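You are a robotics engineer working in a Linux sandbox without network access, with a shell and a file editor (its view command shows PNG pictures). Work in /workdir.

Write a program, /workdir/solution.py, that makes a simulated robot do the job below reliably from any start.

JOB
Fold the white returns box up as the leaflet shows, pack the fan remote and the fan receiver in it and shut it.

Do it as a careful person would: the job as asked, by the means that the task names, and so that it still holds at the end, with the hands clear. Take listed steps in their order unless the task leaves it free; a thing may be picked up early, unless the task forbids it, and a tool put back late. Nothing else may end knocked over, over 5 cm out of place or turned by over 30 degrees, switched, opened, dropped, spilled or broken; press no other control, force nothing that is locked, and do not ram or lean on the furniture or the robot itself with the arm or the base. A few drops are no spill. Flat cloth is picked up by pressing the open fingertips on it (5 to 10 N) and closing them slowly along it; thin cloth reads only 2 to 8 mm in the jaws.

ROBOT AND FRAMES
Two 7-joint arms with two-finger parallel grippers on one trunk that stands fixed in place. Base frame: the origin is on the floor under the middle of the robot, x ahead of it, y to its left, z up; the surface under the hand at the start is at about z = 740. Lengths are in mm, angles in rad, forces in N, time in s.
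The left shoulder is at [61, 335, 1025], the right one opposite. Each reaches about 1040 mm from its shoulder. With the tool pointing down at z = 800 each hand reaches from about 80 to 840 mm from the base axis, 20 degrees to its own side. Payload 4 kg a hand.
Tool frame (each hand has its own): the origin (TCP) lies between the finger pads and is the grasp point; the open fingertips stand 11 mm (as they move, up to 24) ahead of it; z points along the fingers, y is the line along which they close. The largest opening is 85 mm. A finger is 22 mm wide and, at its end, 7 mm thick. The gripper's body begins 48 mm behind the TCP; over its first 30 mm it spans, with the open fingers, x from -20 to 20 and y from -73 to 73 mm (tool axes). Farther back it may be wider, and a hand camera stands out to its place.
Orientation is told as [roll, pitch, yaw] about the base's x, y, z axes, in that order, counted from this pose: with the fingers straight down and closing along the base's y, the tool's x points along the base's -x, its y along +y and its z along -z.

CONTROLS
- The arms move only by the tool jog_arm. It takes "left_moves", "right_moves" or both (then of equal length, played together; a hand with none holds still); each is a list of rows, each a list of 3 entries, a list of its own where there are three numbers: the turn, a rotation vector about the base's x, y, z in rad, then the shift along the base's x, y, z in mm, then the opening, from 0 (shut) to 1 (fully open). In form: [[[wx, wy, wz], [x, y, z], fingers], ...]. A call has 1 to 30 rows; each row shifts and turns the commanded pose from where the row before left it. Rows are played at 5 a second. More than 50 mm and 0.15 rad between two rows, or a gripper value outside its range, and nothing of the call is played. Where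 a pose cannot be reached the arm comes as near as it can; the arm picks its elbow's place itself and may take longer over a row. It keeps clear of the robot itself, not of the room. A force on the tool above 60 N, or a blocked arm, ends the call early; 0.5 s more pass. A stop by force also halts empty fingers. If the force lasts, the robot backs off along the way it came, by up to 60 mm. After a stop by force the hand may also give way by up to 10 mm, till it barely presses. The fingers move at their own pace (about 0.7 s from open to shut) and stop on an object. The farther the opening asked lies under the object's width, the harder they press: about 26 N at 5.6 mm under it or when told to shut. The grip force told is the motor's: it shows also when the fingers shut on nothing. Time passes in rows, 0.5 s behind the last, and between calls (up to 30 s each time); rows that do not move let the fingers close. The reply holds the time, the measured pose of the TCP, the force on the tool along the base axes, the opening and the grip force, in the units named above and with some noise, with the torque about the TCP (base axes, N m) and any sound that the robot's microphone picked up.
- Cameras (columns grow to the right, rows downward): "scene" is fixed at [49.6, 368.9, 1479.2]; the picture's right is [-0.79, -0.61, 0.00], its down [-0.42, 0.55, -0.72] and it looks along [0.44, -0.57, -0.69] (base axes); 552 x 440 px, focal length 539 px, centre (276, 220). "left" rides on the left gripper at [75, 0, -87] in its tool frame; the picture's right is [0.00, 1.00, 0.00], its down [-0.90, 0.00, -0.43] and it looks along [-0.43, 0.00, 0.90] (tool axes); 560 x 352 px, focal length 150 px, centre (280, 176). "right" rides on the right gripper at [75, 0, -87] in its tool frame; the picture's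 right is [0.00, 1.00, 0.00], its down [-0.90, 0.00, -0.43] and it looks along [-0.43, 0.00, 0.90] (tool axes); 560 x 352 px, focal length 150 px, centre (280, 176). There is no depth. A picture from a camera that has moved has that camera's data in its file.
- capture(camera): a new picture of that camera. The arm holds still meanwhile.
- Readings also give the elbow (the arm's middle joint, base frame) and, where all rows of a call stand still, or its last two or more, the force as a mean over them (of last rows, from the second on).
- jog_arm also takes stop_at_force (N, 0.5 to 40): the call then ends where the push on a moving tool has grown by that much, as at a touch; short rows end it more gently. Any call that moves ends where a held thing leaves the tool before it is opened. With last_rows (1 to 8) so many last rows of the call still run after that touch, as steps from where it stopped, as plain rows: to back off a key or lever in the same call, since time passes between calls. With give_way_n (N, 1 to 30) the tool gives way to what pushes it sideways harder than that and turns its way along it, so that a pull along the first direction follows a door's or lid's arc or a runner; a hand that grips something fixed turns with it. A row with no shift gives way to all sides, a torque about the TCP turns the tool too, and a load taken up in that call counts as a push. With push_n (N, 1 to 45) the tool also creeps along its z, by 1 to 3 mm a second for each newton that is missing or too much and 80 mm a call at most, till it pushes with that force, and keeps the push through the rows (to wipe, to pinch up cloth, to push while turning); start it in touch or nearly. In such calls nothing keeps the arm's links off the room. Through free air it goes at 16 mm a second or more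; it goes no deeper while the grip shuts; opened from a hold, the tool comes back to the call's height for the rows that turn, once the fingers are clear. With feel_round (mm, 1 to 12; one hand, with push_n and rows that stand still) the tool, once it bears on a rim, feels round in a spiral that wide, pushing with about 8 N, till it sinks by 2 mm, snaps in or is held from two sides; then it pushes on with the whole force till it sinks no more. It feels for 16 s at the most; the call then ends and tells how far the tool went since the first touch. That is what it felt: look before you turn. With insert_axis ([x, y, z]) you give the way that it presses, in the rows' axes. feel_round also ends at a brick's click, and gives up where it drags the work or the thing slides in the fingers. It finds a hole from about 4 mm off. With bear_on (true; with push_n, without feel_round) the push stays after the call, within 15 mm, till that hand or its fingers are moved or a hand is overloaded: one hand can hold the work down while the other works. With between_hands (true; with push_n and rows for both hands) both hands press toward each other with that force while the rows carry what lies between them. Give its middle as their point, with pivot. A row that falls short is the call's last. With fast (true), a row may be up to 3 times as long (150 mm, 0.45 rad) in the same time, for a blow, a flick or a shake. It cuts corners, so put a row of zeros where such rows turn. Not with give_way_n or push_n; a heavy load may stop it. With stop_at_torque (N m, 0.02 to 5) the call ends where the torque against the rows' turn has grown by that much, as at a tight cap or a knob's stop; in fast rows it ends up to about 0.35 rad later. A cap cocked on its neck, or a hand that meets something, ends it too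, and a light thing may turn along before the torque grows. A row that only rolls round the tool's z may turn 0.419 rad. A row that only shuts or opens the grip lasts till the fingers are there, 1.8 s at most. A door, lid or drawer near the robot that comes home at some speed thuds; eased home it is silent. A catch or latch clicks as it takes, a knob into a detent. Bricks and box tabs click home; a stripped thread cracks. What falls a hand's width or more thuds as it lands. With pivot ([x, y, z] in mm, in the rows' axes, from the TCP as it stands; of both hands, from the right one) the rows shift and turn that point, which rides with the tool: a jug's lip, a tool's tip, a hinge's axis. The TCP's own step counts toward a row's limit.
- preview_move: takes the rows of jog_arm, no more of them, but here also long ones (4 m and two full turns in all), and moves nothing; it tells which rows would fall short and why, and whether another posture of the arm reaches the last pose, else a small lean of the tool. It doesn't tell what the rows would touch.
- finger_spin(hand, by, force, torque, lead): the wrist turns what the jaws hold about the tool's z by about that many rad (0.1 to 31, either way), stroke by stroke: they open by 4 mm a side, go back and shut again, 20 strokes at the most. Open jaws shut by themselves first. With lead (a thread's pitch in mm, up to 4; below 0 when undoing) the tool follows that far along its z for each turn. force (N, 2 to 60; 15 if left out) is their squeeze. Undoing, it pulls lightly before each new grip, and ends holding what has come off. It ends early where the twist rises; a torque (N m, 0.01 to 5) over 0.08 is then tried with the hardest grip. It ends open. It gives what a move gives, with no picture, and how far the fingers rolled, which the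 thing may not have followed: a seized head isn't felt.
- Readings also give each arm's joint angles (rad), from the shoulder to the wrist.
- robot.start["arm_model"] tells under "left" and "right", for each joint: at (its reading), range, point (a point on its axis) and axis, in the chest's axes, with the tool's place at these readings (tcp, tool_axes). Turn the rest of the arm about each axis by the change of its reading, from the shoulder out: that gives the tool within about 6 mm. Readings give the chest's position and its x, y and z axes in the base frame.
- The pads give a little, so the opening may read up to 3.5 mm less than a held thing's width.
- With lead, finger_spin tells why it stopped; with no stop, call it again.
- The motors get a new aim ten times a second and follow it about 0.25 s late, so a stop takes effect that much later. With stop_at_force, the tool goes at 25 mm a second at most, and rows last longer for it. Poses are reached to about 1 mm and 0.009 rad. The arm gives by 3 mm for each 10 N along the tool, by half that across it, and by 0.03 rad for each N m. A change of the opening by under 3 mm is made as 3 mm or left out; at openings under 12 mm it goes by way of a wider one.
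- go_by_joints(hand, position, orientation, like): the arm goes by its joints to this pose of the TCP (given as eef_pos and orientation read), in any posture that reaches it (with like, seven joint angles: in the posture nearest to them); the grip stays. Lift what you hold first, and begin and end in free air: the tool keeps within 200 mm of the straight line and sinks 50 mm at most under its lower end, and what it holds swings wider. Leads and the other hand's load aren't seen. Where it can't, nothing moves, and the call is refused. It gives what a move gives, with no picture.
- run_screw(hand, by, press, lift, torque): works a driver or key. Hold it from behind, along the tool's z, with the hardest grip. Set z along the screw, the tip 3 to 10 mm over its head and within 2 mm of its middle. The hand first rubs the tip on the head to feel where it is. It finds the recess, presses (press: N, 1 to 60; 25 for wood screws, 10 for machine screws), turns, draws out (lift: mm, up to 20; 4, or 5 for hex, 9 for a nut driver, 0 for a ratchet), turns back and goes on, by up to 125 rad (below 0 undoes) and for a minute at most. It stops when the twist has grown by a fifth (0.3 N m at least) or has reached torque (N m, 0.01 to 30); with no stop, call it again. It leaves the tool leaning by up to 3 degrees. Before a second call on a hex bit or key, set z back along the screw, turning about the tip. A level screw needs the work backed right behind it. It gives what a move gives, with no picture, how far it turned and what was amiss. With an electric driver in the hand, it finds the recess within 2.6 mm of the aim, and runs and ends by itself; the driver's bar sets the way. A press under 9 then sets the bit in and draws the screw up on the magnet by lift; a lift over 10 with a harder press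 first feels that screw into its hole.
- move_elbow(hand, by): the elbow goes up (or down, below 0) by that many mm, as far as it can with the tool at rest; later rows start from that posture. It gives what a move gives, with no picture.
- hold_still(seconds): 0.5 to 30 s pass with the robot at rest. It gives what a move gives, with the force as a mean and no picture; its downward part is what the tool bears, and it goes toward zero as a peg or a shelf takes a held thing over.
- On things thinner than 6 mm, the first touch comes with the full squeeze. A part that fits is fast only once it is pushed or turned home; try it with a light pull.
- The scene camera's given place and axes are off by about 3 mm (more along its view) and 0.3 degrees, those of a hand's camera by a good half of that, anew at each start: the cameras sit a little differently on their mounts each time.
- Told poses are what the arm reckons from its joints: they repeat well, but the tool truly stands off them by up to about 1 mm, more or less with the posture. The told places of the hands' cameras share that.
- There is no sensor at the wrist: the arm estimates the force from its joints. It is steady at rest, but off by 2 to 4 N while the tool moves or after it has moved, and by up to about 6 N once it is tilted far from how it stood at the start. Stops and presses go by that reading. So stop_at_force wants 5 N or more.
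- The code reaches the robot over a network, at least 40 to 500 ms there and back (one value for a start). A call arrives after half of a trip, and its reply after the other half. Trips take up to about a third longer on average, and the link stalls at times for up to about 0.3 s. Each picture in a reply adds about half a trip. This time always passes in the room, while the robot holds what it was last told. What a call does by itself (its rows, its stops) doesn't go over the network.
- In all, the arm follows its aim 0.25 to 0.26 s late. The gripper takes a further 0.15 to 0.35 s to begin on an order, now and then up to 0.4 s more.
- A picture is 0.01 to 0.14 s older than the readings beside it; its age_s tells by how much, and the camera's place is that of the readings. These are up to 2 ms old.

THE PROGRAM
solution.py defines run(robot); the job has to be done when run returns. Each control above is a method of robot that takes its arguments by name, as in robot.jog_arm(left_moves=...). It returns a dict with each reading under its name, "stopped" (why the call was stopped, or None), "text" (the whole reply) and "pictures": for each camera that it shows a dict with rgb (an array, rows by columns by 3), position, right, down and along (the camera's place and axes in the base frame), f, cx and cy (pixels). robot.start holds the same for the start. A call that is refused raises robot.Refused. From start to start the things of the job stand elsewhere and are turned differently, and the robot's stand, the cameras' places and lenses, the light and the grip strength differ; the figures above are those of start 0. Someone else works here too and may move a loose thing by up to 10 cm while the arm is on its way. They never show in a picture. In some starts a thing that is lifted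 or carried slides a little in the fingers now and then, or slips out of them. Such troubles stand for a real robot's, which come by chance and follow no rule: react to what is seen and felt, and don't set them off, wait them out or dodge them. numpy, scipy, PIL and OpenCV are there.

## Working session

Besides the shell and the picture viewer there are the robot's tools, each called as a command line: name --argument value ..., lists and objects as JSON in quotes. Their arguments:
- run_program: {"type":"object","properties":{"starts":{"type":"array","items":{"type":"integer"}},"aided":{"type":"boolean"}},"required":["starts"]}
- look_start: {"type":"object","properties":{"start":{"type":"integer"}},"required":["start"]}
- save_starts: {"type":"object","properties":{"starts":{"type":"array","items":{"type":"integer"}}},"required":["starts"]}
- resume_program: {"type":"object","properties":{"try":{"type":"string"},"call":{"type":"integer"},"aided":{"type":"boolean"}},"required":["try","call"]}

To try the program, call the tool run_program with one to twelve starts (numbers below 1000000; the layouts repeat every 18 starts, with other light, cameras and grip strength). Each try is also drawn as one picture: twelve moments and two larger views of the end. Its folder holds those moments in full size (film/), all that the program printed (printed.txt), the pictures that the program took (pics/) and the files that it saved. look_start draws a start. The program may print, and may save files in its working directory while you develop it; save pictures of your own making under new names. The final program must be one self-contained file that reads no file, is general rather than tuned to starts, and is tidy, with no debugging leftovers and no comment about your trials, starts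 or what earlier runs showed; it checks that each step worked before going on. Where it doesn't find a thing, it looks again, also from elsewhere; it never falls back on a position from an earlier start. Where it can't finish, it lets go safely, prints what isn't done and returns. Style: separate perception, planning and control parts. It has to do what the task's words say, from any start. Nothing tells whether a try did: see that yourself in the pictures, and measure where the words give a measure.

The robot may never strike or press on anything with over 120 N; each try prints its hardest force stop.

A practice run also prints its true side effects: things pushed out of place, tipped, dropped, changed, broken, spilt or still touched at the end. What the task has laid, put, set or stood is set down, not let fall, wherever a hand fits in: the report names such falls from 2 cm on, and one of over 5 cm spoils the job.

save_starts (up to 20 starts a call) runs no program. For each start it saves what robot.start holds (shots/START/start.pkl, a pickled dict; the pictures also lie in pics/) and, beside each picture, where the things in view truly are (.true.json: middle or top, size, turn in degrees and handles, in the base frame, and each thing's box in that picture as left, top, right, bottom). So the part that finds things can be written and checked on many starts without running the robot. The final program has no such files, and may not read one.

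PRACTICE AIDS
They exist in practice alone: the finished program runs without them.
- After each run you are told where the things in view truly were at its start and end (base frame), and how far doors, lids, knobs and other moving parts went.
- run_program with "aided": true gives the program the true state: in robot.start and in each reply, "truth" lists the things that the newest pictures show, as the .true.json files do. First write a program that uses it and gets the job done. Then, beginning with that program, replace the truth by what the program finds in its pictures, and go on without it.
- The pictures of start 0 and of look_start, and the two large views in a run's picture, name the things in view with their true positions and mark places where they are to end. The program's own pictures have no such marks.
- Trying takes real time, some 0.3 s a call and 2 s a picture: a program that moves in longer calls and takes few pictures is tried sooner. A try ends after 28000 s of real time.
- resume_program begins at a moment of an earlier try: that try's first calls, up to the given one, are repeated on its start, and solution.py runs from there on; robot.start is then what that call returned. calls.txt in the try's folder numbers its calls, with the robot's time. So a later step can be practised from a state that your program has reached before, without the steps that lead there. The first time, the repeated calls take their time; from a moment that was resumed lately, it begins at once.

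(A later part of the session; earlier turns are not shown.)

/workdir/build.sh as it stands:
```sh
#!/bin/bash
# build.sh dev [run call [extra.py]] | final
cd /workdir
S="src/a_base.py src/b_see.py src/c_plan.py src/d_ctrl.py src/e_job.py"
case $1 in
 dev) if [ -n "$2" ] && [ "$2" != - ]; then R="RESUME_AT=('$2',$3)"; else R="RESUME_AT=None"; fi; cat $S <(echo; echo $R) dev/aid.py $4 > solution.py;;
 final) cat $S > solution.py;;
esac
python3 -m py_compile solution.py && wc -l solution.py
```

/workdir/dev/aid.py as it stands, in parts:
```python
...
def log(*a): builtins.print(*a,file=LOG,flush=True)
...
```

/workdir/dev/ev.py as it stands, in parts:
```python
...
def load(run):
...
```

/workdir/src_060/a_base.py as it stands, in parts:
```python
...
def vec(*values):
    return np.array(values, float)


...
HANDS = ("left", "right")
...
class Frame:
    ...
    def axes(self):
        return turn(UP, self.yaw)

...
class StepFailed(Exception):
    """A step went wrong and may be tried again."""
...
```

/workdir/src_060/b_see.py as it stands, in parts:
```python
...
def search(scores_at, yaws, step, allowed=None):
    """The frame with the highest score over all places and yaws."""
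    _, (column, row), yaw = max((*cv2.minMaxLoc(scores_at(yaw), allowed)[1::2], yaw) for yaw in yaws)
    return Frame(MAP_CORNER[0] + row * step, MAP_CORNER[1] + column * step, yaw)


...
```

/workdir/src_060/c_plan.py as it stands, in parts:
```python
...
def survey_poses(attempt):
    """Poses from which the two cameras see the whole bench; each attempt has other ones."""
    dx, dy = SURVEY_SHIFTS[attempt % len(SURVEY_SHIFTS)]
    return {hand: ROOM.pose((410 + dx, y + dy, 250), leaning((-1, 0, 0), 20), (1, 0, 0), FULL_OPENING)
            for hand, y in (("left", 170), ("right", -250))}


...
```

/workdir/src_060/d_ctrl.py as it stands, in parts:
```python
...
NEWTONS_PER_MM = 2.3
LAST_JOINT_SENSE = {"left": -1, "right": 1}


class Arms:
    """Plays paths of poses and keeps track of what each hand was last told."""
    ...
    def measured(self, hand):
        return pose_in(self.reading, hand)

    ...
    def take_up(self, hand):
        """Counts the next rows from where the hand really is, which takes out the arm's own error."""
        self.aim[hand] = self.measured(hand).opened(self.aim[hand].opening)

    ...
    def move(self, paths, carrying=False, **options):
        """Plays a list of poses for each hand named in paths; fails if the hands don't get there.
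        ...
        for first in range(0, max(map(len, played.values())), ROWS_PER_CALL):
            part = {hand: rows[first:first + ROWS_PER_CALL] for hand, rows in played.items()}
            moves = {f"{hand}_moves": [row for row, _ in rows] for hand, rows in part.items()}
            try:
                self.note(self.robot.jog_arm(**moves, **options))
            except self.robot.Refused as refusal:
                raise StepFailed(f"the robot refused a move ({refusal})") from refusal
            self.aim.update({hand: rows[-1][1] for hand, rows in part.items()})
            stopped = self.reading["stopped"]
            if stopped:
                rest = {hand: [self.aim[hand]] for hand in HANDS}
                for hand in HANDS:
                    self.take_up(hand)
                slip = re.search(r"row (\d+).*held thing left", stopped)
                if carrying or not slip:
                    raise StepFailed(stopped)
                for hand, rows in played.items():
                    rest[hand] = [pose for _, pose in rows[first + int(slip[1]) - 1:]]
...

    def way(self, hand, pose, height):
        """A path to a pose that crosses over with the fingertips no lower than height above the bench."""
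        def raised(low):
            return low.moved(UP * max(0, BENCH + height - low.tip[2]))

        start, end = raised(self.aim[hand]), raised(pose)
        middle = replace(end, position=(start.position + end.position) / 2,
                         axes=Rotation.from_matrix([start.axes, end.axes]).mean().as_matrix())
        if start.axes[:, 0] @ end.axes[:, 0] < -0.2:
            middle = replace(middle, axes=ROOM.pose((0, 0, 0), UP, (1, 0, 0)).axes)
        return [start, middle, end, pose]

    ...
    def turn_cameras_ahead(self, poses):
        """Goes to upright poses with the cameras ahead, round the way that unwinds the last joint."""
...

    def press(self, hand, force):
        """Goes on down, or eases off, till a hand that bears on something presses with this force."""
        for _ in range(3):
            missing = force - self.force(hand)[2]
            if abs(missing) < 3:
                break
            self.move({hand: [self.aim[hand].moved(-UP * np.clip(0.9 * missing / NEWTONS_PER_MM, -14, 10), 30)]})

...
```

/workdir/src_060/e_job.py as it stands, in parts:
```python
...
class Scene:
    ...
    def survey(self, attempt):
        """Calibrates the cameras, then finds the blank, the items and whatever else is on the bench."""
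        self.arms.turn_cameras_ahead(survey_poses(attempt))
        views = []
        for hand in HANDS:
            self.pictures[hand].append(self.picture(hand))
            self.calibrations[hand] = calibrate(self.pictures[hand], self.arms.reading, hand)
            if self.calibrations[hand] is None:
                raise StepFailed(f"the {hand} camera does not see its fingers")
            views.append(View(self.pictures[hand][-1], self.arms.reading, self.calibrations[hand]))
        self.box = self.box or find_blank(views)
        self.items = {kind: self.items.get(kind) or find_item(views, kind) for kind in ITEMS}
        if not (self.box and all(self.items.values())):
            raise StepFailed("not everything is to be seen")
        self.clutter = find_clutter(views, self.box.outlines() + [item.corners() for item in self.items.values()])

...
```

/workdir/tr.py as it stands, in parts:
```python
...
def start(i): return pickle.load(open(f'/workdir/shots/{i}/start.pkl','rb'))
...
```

```bash
cd /workdir; cat > dev/q1.py <<'EOF'
import pickle,sys,glob,numpy as np
for run in sys.argv[1:]:
  for d in sorted(glob.glob(f'/workdir/runs/{run}_start*')):
    try: D=pickle.load(open(d+'/dump.pkl','rb'))
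    except Exception as e: continue
    out=d.split('/')[-1]
    for h in ('left','right'):
        q=np.array([x['reading'][f'{h}_joint angles'] for x in D])
        out+=f"  {h[0]}: j1 {q[:,0].min():.2f}..{q[:,0].max():.2f} j2 {q[:,1].min():.2f}..{q[:,1].max():.2f} neg{(q[:,1]<0).sum()}/{len(q)}"
    print(out)
EOF
python3 dev/q1.py 056 061 053 052 051 050 049; python3 - <<'EOF'
import pickle,numpy as np
D=pickle.load(open('/workdir/runs/061_start161/dump.pkl','rb'))
for x in D: print(x['step'],x['call'],x['reading']['left_joint angles'],x['reading']['left_eef_pos'],x['reading']['left_elbow'])
import glob
s=pickle.load(open(sorted(glob.glob('/workdir/shots/*/start.pkl'))[0],'rb'))
for h in ('left','right'): print(s['arm_model'][h]['range'])
EOF
```

```text
056_start128  l: j1 0.11..1.04 j2 0.02..0.99 neg0/42  r: j1 -0.01..0.93 j2 -0.07..0.78 neg8/42
056_start144  l: j1 -0.12..0.81 j2 0.04..1.21 neg0/46  r: j1 -0.73..0.14 j2 -0.09..0.90 neg10/46
056_start145  l: j1 0.07..0.95 j2 0.03..0.96 neg0/44  r: j1 -0.78..0.08 j2 -0.04..0.91 neg8/44
056_start147  l: j1 -0.11..0.97 j2 0.03..0.89 neg0/44  r: j1 -0.27..1.02 j2 -0.05..0.76 neg8/44
056_start148  l: j1 -0.32..1.28 j2 0.04..0.94 neg0/44  r: j1 -0.29..1.21 j2 -0.08..0.77 neg8/44
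056_start149  l: j1 -0.27..0.84 j2 0.04..0.94 neg0/42  r: j1 -0.80..-0.04 j2 -0.05..0.96 neg8/42
056_start150  l: j1 -0.23..1.00 j2 0.04..0.90 neg0/42  r: j1 -0.79..0.36 j2 -0.04..0.85 neg8/42
056_start151  l: j1 -0.04..0.81 j2 0.04..0.97 neg0/42  r: j1 -0.71..0.13 j2 -0.04..0.90 neg8/42
056_start152  l: j1 -0.04..0.81 j2 0.04..1.24 neg0/45  r: j1 -0.82..-0.02 j2 -0.05..0.95 neg8/45
056_start153  l: j1 0.01..1.00 j2 0.03..0.95 neg0/48  r: j1 -0.18..0.87 j2 -0.05..0.78 neg8/48
056_start154  l: j1 0.01..0.85 j2 0.04..0.95 neg0/44  r: j1 -0.76..0.09 j2 -0.05..0.91 neg8/44
056_start155  l: j1 -0.01..0.97 j2 0.03..1.09 neg0/42  r: j1 -0.20..0.77 j2 -0.05..0.81 neg8/42
061_start161  l: j1 2.37..2.90 j2 -0.93..-0.03 neg9/9  r: j1 0.14..0.45 j2 -0.04..0.29 neg8/9
053_start110  l: j1 0.02..0.95 j2 0.03..1.01 neg0/42  r: j1 0.18..1.08 j2 -0.08..0.79 neg8/42
053_start111  l: j1 -0.11..1.01 j2 0.02..0.90 neg0/44  r: j1 -0.20..1.10 j2 -0.06..0.74 neg8/44
053_start112  l: j1 -0.15..1.43 j2 0.03..1.07 neg0/46  r: j1 -0.13..1.18 j2 -0.11..0.74 neg10/46
053_start113  l: j1 -0.12..0.85 j2 0.04..0.94 neg0/44  r: j1 -0.66..0.36 j2 -0.09..0.88 neg10/44
053_start114  l: j1 -0.23..0.97 j2 0.04..0.90 neg0/42  r: j1 -0.76..0.48 j2 -0.05..0.84 neg8/42
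053_start115  l: j1 -0.04..0.81 j2 0.04..0.97 neg0/42  r: j1 -0.72..0.21 j2 -0.04..0.90 neg8/42
053_start116  l: j1 0.01..0.84 j2 0.04..1.09 neg0/44  r: j1 -0.78..0.11 j2 -0.05..0.91 neg8/44
053_start117  l: j1 0.03..0.93 j2 0.02..0.93 neg0/42  r: j1 -0.25..0.80 j2 -0.05..0.79 neg8/42
053_start118  l: j1 -0.03..0.83 j2 0.04..0.95 neg0/44  r: j1 -0.76..0.11 j2 -0.04..0.90 neg8/44
053_start119  l: j1 -0.08..0.94 j2 0.03..1.09 neg0/44  r: j1 -0.25..0.73 j2 -0.09..0.81 neg10/44
053_start125  l: j1 -0.20..0.78 j2 0.05..0.97 neg0/44  r: j1 -0.71..0.46 j2 -0.05..0.89 neg8/44
053_start126  l: j1 -0.14..0.83 j2 0.04..1.05 neg0/44  r: j1 -0.23..0.77 j2 -0.06..0.81 neg7/44
051_start108  l: j1 -0.03..0.63 j2 0.03..1.03 neg0/12  r: j1 0.75..1.07 j2 -0.09..0.50 neg8/12
049_start19  l: j1 0.18..0.95 j2 0.02..0.78 neg0/26  r: j1 -0.93..0.09 j2 0.43..0.70 neg0/26
survey  2 [2.471, -0.026, 1.918, 2.073, 0.291, 0.778, -0.73] [406.5, 169.5, 1001.2] [71.8, 322.0, 1446.1]
survey  3 [2.471, -0.026, 1.918, 2.073, 0.291, 0.778, -0.73] [406.5, 169.5, 1001.2] [71.8, 322.0, 1446.1]
clear_work_place  5 [2.751, -0.75, 2.269, 1.641, 0.648, 1.058, -0.675] [542.2, 247.0, 876.0] [328.0, 423.0, 1336.0]
clear_work_place  7 [2.855, -0.932, 2.421, 1.536, 0.707, 0.949, -0.846] [586.8, 245.6, 790.5] [386.0, 409.0, 1279.0]
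clear_work_place  16 [2.684, -0.752, 2.274, 1.634, 0.637, 1.065, -0.606] [545.3, 280.1, 876.1] [321.8, 440.9, 1335.0]
clear_work_place  18 [2.717, -0.559, 2.217, 1.997, 0.583, 0.88, -0.817] [426.8, 224.6, 876.0] [266.2, 405.9, 1384.1]
clear_work_place  20 [2.897, -0.747, 2.477, 1.937, 0.71, 0.705, -2.414] [470.6, 224.2, 789.4] [339.0, 382.0, 1336.0]
clear_work_place  29 [2.374, -0.73, 1.81, 2.101, 0.853, 1.04, -1.014] [405.0, 280.0, 875.8] [268.1, 511.9, 1342.0]
lay_ready  31 [2.374, -0.731, 1.812, 2.1, 0.853, 1.042, -1.012] [405.3, 279.9, 875.7] [268.1, 511.9, 1342.0]
[[-3.05433, 3.05433], [-2.19911, 2.19911], [-3.05433, 3.05433], [0.03491, 2.53073], [-3.05433, 3.05433], [-2.04204, 2.04204], [-3.05433, 3.05433]]
[[-3.05433, 3.05433], [-2.19911, 2.19911], [-3.05433, 3.05433], [0.03491, 2.53073], [-3.05433, 3.05433], [-2.04204, 2.04204], [-3.05433, 3.05433]]
```

```bash
cd /workdir; python3 - <<'EOF'
import pickle,numpy as np,glob
np.set_printoptions(precision=2,suppress=True,linewidth=200)
for d in sorted(glob.glob('/workdir/runs/056_start*')+glob.glob('/workdir/runs/053_start*')+glob.glob('/workdir/runs/061_start*')):
    D=pickle.load(open(d+'/dump.pkl','rb')); s=pickle.load(open(d+'/state_0.pkl','rb'))['reading']
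    r=D[0]['reading']
    print(d[-12:],'L0',np.array(s['left_joint angles']),np.array(s['left_eef_pos']).round(),'->',np.array(r['left_joint angles'])[[0,1,2,4,6]],'| R0',np.array(s['right_joint angles'])[[0,1,2,6]],np.array(s['right_eef_pos']).round(),'->',np.array(r['right_joint angles'])[[0,1,2,4,6]])
print(r['left_joint angles'],r['right_joint angles'])
EOF
```

```text
053_start110 L0 [ 0.41  0.66 -0.33  0.84  0.2   1.66  2.48] [ 542.   36. 1079.] -> [ 0.69  0.03  0.11  0.27 -0.75] | R0 [ 0.58  0.63  1.28 -2.35] [ 497. -415.  984.] -> [ 0.97 -0.08  0.61  0.25 -0.51]
053_start111 L0 [ 0.75  0.36 -0.07  1.42  0.02  1.36  2.32] [ 376.    2. 1046.] -> [ 0.94  0.02  0.37  0.25 -0.73] | R0 [ 0.15  0.45  0.91 -2.43] [ 488. -512. 1083.] -> [ 0.55 -0.06  0.22  0.18 -0.44]
053_start112 L0 [ 0.36  0.43 -0.34  1.36  0.14  1.38  2.44] [ 455.   68. 1039.] -> [ 0.65  0.03  0.07  0.26 -0.74] | R0 [ 0.43  0.54  1.02 -2.54] [ 524. -418. 1020.] -> [ 0.7  -0.07  0.36  0.2  -0.46]
053_start113 L0 [ 0.05  0.29 -0.52  1.52  0.15  1.37  2.56] [ 432.  156. 1057.] -> [ 0.41  0.04 -0.17  0.27 -0.75] | R0 [-0.13  0.56 -0.78  2.48] [ 515. -173. 1004.] -> [-0.01 -0.04 -0.3   0.13 -0.38]
053_start114 L0 [-0.07  0.41 -0.51  1.38  0.2   1.41  2.7 ] [ 502.  208. 1052.] -> [ 0.43  0.04 -0.15  0.27 -0.75] | R0 [-0.28  0.51 -0.9   2.52] [ 502. -207. 1039.] -> [-0.14 -0.05 -0.43  0.12 -0.37]
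053_start115 L0 [ 0.09  0.6  -0.58  1.28  0.32  1.35  2.47] [ 530.  119. 1000.] -> [ 0.48  0.04 -0.1   0.27 -0.75] | R0 [-0.57  0.69 -1.11  2.61] [ 541. -317. 1001.] -> [-0.35 -0.04 -0.63  0.11 -0.36]
053_start116 L0 [ 0.11  0.59 -0.55  1.31  0.3   1.32  2.49] [530. 121. 991.] -> [ 0.52  0.04 -0.07  0.28 -0.76] | R0 [-0.44  0.57 -1.17  2.44] [ 494. -227. 1049.] -> [-0.36 -0.05 -0.64  0.11 -0.35]
053_start117 L0 [ 0.45  0.51 -0.29  1.42  0.15  1.24  2.39] [458.  38. 982.] -> [ 0.76  0.02  0.18  0.26 -0.73] | R0 [-0.2   0.48  0.53 -2.4 ] [ 482. -578. 1011.] -> [ 0.18 -0.05 -0.13  0.15 -0.41]
053_start118 L0 [ 0.11  0.35 -0.56  1.38  0.18  1.46  2.48] [ 443.  122. 1078.] -> [ 0.41  0.04 -0.17  0.28 -0.76] | R0 [-0.47  0.53 -1.14  2.5 ] [ 488. -238. 1069.] -> [-0.34 -0.04 -0.62  0.11 -0.36]
053_start119 L0 [ 0.2   0.51  0.84  1.46 -0.38  1.34 -2.48] [ 512.  478. 1008.] -> [ 0.68  0.03  0.1   0.26 -0.74] | R0 [-0.12  0.53  0.59 -2.41] [ 504. -558.  987.] -> [ 0.24 -0.05 -0.08  0.16 -0.41]
053_start125 L0 [-0.26  0.37 -0.65  1.48  0.23  1.36  2.74] [ 484.  248. 1045.] -> [ 0.3   0.05 -0.29  0.29 -0.76] | R0 [ 0.07  0.61 -0.61  2.46] [ 530. -123.  987.] -> [ 0.17 -0.05 -0.14  0.15 -0.4 ]
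053_start126 L0 [-0.04  0.56 -0.73  1.27  0.37  1.44  2.48] [ 523.  148. 1033.] -> [ 0.35  0.04 -0.25  0.29 -0.78] | R0 [ 0.51  0.49  0.88 -2.71] [ 517. -356.  988.] -> [ 0.6  -0.06  0.27  0.2  -0.46]
056_start128 L0 [ 0.53  0.68 -0.12  0.78  0.08  1.69  2.53] [ 543.   16. 1079.] -> [ 0.92  0.02  0.35  0.25 -0.73] | R0 [ 0.39  0.52  1.02 -2.51] [ 512. -436. 1026.] -> [ 0.69 -0.07  0.35  0.2  -0.45]
056_start144 L0 [-0.14  0.44  0.66  1.33 -0.26  1.46 -2.36] [ 465.  579. 1058.] -> [ 0.47  0.04 -0.12  0.28 -0.76] | R0 [-0.6   0.56 -1.07  2.63] [ 503. -305. 1014.] -> [-0.32 -0.04 -0.6   0.11 -0.36]
056_start145 L0 [ 0.43  0.41 -0.26  1.23  0.1   1.51  2.47] [ 455.   64. 1082.] -> [ 0.69  0.03  0.12  0.26 -0.74] | R0 [-0.66  0.68 -1.2   2.62] [ 529. -337. 1014.] -> [-0.44 -0.04 -0.71  0.1  -0.35]
056_start147 L0 [ 0.67  0.64 -0.27  0.85  0.16  1.66  2.27] [ 455.  -67. 1083.] -> [ 0.78  0.03  0.21  0.26 -0.73] | R0 [ 0.    0.27  0.65 -2.44] [ 400. -518.  996.] -> [ 0.36 -0.05  0.04  0.16 -0.42]
056_start148 L0 [-0.23  0.44  0.45  1.43 -0.19  1.32 -2.45] [ 473.  566. 1016.] -> [ 0.3   0.04 -0.29  0.29 -0.77] | R0 [ 0.68  0.41  1.25 -2.54] [ 464. -400. 1059.] -> [ 0.91 -0.08  0.55  0.24 -0.49]
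056_start149 L0 [-0.03  0.38 -0.76  1.41  0.26  1.46  2.42] [ 441.  130. 1074.] -> [ 0.29  0.04 -0.3   0.29 -0.77] | R0 [-0.64  0.64 -1.39  2.38] [ 474. -266. 1038.] -> [-0.58 -0.05 -0.84  0.08 -0.32]
056_start150 L0 [ 0.03  0.32 -0.6   1.43  0.18  1.45  2.51] [ 437.  144. 1078.] -> [ 0.36  0.04 -0.23  0.28 -0.76] | R0 [-0.4   0.57 -1.07  2.44] [ 496. -221. 1021.] -> [-0.28 -0.04 -0.56  0.11 -0.36]
056_start151 L0 [ 0.07  0.6  -0.59  1.34  0.33  1.3   2.48] [529. 127. 984.] -> [ 0.48  0.04 -0.1   0.28 -0.76] | R0 [-0.55  0.55 -1.26  2.47] [ 481. -252. 1074.] -> [-0.44 -0.04 -0.72  0.1  -0.35]
056_start152 L0 [-0.03  0.57 -0.73  1.27  0.37  1.44  2.47] [ 524.  144. 1032.] -> [ 0.35  0.04 -0.25  0.29 -0.77] | R0 [-0.73  0.75 -1.37  2.41] [ 491. -315.  976.] -> [-0.61 -0.05 -0.87  0.09 -0.33]
056_start153 L0 [ 0.47  0.51 -0.28  1.38  0.14  1.28  2.39] [458.  32. 994.] -> [ 0.76  0.03  0.19  0.26 -0.73] | R0 [-0.07  0.56  0.59 -2.48] [ 529. -535.  992.] -> [ 0.26 -0.05 -0.07  0.16 -0.42]
056_start154 L0 [ 0.12  0.62 -0.59  1.26  0.34  1.36  2.45] [533. 107. 996.] -> [ 0.48  0.04 -0.1   0.28 -0.76] | R0 [-0.46  0.57 -1.16  2.45] [ 493. -231. 1045.] -> [-0.35 -0.05 -0.62  0.1  -0.35]
056_start155 L0 [ 0.26  0.53  0.96  1.44 -0.44  1.39 -2.43] [ 512.  478. 1016.] -> [ 0.79  0.03  0.21  0.27 -0.74] | R0 [-0.01  0.38  0.61 -2.45] [ 442. -515.  974.] -> [ 0.3  -0.05 -0.02  0.15 -0.41]
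061_start161 L0 [ 2.35 -0.81  1.41  1.61  0.8   1.66  2.22] [ 465.  282. 1042.] -> [ 2.47 -0.03  1.92  0.29 -0.73] | R0 [ 0.12  0.34 -0.54  2.49] [ 442. -126. 1081.] -> [ 0.14 -0.04 -0.16  0.14 -0.4 ]
[2.471, -0.026, 1.918, 2.073, 0.291, 0.778, -0.73] [0.14, -0.044, -0.162, 2.126, 0.14, 0.73, -0.398]
```

save_starts --starts '[1000,1001,1002,1003,1004,1005,1006,1007,1008,1009,1010,1011,1012,1013,1014,1015,1016,1017,1018,1019]'

```text
shots/1000: start.pkl, pics/000_scene.true.json, pics/000_right.true.json, pics/000_left.true.json
shots/1001: start.pkl, pics/000_scene.true.json, pics/000_right.true.json, pics/000_left.true.json
shots/1002: start.pkl, pics/000_scene.true.json, pics/000_right.true.json, pics/000_left.true.json
shots/1003: start.pkl, pics/000_scene.true.json, pics/000_right.true.json, pics/000_left.true.json
shots/1004: start.pkl, pics/000_scene.true.json, pics/000_right.true.json, pics/000_left.true.json
shots/1005: start.pkl, pics/000_scene.true.json, pics/000_right.true.json, pics/000_left.true.json
shots/1006: start.pkl, pics/000_scene.true.json, pics/000_right.true.json, pics/000_left.true.json
shots/1007: start.pkl, pics/000_scene.true.json, pics/000_right.true.json, pics/000_left.true.json
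shots/1008: start.pkl, pics/000_scene.true.json, pics/000_right.true.json, pics/000_left.true.json
shots/1009: start.pkl, pics/000_scene.true.json, pics/000_right.true.json, pics/000_left.true.json
shots/1010: start.pkl, pics/000_scene.true.json, pics/000_right.true.json, pics/000_left.true.json
shots/1011: start.pkl, pics/000_scene.true.json, pics/000_right.true.json, pics/000_left.true.json
shots/1012: start.pkl, pics/000_scene.true.json, pics/000_right.true.json, pics/000_left.true.json
shots/1013: start.pkl, pics/000_scene.true.json, pics/000_right.true.json, pics/000_left.true.json
shots/1014: start.pkl, pics/000_scene.true.json, pics/000_right.true.json, pics/000_left.true.json
shots/1015: start.pkl, pics/000_scene.true.json, pics/000_right.true.json, pics/000_left.true.json
shots/1016: start.pkl, pics/000_scene.true.json, pics/000_right.true.json, pics/000_left.true.json
shots/1017: start.pkl, pics/000_scene.true.json, pics/000_right.true.json, pics/000_left.true.json
shots/1018: start.pkl, pics/000_scene.true.json, pics/000_right.true.json, pics/000_left.true.json
shots/1019: start.pkl, pics/000_scene.true.json, pics/000_right.true.json, pics/000_left.true.json
```

```bash
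cd /workdir; cat > dev/q2.py <<'EOF'
import pickle,numpy as np,glob,sys
np.set_printoptions(precision=2,suppress=True,linewidth=200)
n=0; P={'left':[],'right':[]}
for d in sorted(glob.glob('/workdir/shots/*/start.pkl'),key=lambda s:int(s.split('/')[-2])):
    s=pickle.load(open(d,'rb')); n+=1; k=int(d.split('/')[-2])
    for h in ('left','right'):
        q=np.array(s[f'{h}_joint angles']); P[h].append(s[f'{h}_eef_pos'])
        if abs(q[0])>1.0 or q[1]<0.15 or abs(q[2])>1.6 or abs(q[4])>1 or q[5]<0.5: print(k,k%18,h,q,np.array(s[f'{h}_eef_pos']).round(),np.array(s[f'{h}_elbow']).round())
print(n,'starts')
for h in P: print(h,np.min(P[h],0),np.max(P[h],0))
EOF
python3 dev/q2.py
```

```text
1 1 right [-0.9   0.66 -1.61  1.63  0.66  1.55  2.4 ] [ 438. -321. 1048.] [ 208. -537. 1360.]
38 starts
left [374.6 -36.7 980.6] [ 543.2  543.3 1079.4]
right [ 437.7 -591.3  973.4] [ 571.8  -79.6 1081. ]
```

save_starts --starts '[1025,1043,1061,1079,1097,1115,1133,1151,1169,1187,1020,1021,1022,1023,1024,1026,1027,1028,1029,1030]'

```text
shots/1025: start.pkl, pics/000_scene.true.json, pics/000_right.true.json, pics/000_left.true.json
shots/1043: start.pkl, pics/000_scene.true.json, pics/000_right.true.json, pics/000_left.true.json
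shots/1061: start.pkl, pics/000_scene.true.json, pics/000_right.true.json, pics/000_left.true.json
shots/1079: start.pkl, pics/000_scene.true.json, pics/000_right.true.json, pics/000_left.true.json
shots/1097: start.pkl, pics/000_scene.true.json, pics/000_right.true.json, pics/000_left.true.json
shots/1115: start.pkl, pics/000_scene.true.json, pics/000_right.true.json, pics/000_left.true.json
shots/1133: start.pkl, pics/000_scene.true.json, pics/000_right.true.json, pics/000_left.true.json
shots/1151: start.pkl, pics/000_scene.true.json, pics/000_right.true.json, pics/000_left.true.json
shots/1169: start.pkl, pics/000_scene.true.json, pics/000_right.true.json, pics/000_left.true.json
shots/1187: start.pkl, pics/000_scene.true.json, pics/000_right.true.json, pics/000_left.true.json
shots/1020: start.pkl, pics/000_scene.true.json, pics/000_right.true.json, pics/000_left.true.json
shots/1021: start.pkl, pics/000_scene.true.json, pics/000_right.true.json, pics/000_left.true.json
shots/1022: start.pkl, pics/000_scene.true.json, pics/000_right.true.json, pics/000_left.true.json
shots/1023: start.pkl, pics/000_scene.true.json, pics/000_right.true.json, pics/000_left.true.json
shots/1024: start.pkl, pics/000_scene.true.json, pics/000_right.true.json, pics/000_left.true.json
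shots/1026: start.pkl, pics/000_scene.true.json, pics/000_right.true.json, pics/000_left.true.json
shots/1027: start.pkl, pics/000_scene.true.json, pics/000_right.true.json, pics/000_left.true.json
shots/1028: start.pkl, pics/000_scene.true.json, pics/000_right.true.json, pics/000_left.true.json
shots/1029: start.pkl, pics/000_scene.true.json, pics/000_right.true.json, pics/000_left.true.json
shots/1030: start.pkl, pics/000_scene.true.json, pics/000_right.true.json, pics/000_left.true.json
```

save_starts --starts '[1031,1032,1033,1034,1035,1036,1037,1038,1039,1040,1041,1042,1044,1045,1046,1047,1048,1049,1050,1051]'

```text
shots/1031: start.pkl, pics/000_scene.true.json, pics/000_right.true.json, pics/000_left.true.json
shots/1032: start.pkl, pics/000_scene.true.json, pics/000_right.true.json, pics/000_left.true.json
shots/1033: start.pkl, pics/000_scene.true.json, pics/000_right.true.json, pics/000_left.true.json
shots/1034: start.pkl, pics/000_scene.true.json, pics/000_right.true.json, pics/000_left.true.json
shots/1035: start.pkl, pics/000_scene.true.json, pics/000_right.true.json, pics/000_left.true.json
shots/1036: start.pkl, pics/000_scene.true.json, pics/000_right.true.json, pics/000_left.true.json
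shots/1037: start.pkl, pics/000_scene.true.json, pics/000_right.true.json, pics/000_left.true.json
shots/1038: start.pkl, pics/000_scene.true.json, pics/000_right.true.json, pics/000_left.true.json
shots/1039: start.pkl, pics/000_scene.true.json, pics/000_right.true.json, pics/000_left.true.json
shots/1040: start.pkl, pics/000_scene.true.json, pics/000_right.true.json, pics/000_left.true.json
shots/1041: start.pkl, pics/000_scene.true.json, pics/000_right.true.json, pics/000_left.true.json
shots/1042: start.pkl, pics/000_scene.true.json, pics/000_right.true.json, pics/000_left.true.json
shots/1044: start.pkl, pics/000_scene.true.json, pics/000_right.true.json, pics/000_left.true.json
shots/1045: start.pkl, pics/000_scene.true.json, pics/000_right.true.json, pics/000_left.true.json
shots/1046: start.pkl, pics/000_scene.true.json, pics/000_right.true.json, pics/000_left.true.json
shots/1047: start.pkl, pics/000_scene.true.json, pics/000_right.true.json, pics/000_left.true.json
shots/1048: start.pkl, pics/000_scene.true.json, pics/000_right.true.json, pics/000_left.true.json
shots/1049: start.pkl, pics/000_scene.true.json, pics/000_right.true.json, pics/000_left.true.json
shots/1050: start.pkl, pics/000_scene.true.json, pics/000_right.true.json, pics/000_left.true.json
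shots/1051: start.pkl, pics/000_scene.true.json, pics/000_right.true.json, pics/000_left.true.json
```

save_starts --starts '[1052,1053,1054,1055,1056,1057,1058,1059,1060,1062,1063,1064,1065,1066,1067,1068,1069,1070,1071,1072]'

```text
shots/1052: start.pkl, pics/000_scene.true.json, pics/000_right.true.json, pics/000_left.true.json
shots/1053: start.pkl, pics/000_scene.true.json, pics/000_right.true.json, pics/000_left.true.json
shots/1054: start.pkl, pics/000_scene.true.json, pics/000_right.true.json, pics/000_left.true.json
shots/1055: start.pkl, pics/000_scene.true.json, pics/000_right.true.json, pics/000_left.true.json
shots/1056: start.pkl, pics/000_scene.true.json, pics/000_right.true.json, pics/000_left.true.json
shots/1057: start.pkl, pics/000_scene.true.json, pics/000_right.true.json, pics/000_left.true.json
shots/1058: start.pkl, pics/000_scene.true.json, pics/000_right.true.json, pics/000_left.true.json
shots/1059: start.pkl, pics/000_scene.true.json, pics/000_right.true.json, pics/000_left.true.json
shots/1060: start.pkl, pics/000_scene.true.json, pics/000_right.true.json, pics/000_left.true.json
shots/1062: start.pkl, pics/000_scene.true.json, pics/000_right.true.json, pics/000_left.true.json
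shots/1063: start.pkl, pics/000_scene.true.json, pics/000_right.true.json, pics/000_left.true.json
shots/1064: start.pkl, pics/000_scene.true.json, pics/000_right.true.json, pics/000_left.true.json
shots/1065: start.pkl, pics/000_scene.true.json, pics/000_right.true.json, pics/000_left.true.json
shots/1066: start.pkl, pics/000_scene.true.json, pics/000_right.true.json, pics/000_left.true.json
shots/1067: start.pkl, pics/000_scene.true.json, pics/000_right.true.json, pics/000_left.true.json
shots/1068: start.pkl, pics/000_scene.true.json, pics/000_right.true.json, pics/000_left.true.json
shots/1069: start.pkl, pics/000_scene.true.json, pics/000_right.true.json, pics/000_left.true.json
shots/1070: start.pkl, pics/000_scene.true.json, pics/000_right.true.json, pics/000_left.true.json
shots/1071: start.pkl, pics/000_scene.true.json, pics/000_right.true.json, pics/000_left.true.json
shots/1072: start.pkl, pics/000_scene.true.json, pics/000_right.true.json, pics/000_left.true.json
```

```bash
cd /workdir; python3 dev/q2.py
```

```text
1 1 right [-0.9   0.66 -1.61  1.63  0.66  1.55  2.4 ] [ 438. -321. 1048.] [ 208. -537. 1360.]
1047 3 right [ 0.07  0.1   0.53  1.72 -0.05  1.34 -2.68] [ 382. -464. 1061.] [ 105. -333. 1443.]
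1187 17 left [ 2.37 -0.84  1.43  1.65  0.83  1.62  2.19] [ 466.  279. 1023.] [ 289.  537. 1311.]
98 starts
left [372.8 -51.  974.2] [ 543.6  618.6 1082.8]
right [ 381.6 -596.2  973.4] [ 571.8  -78.7 1082.6]
```

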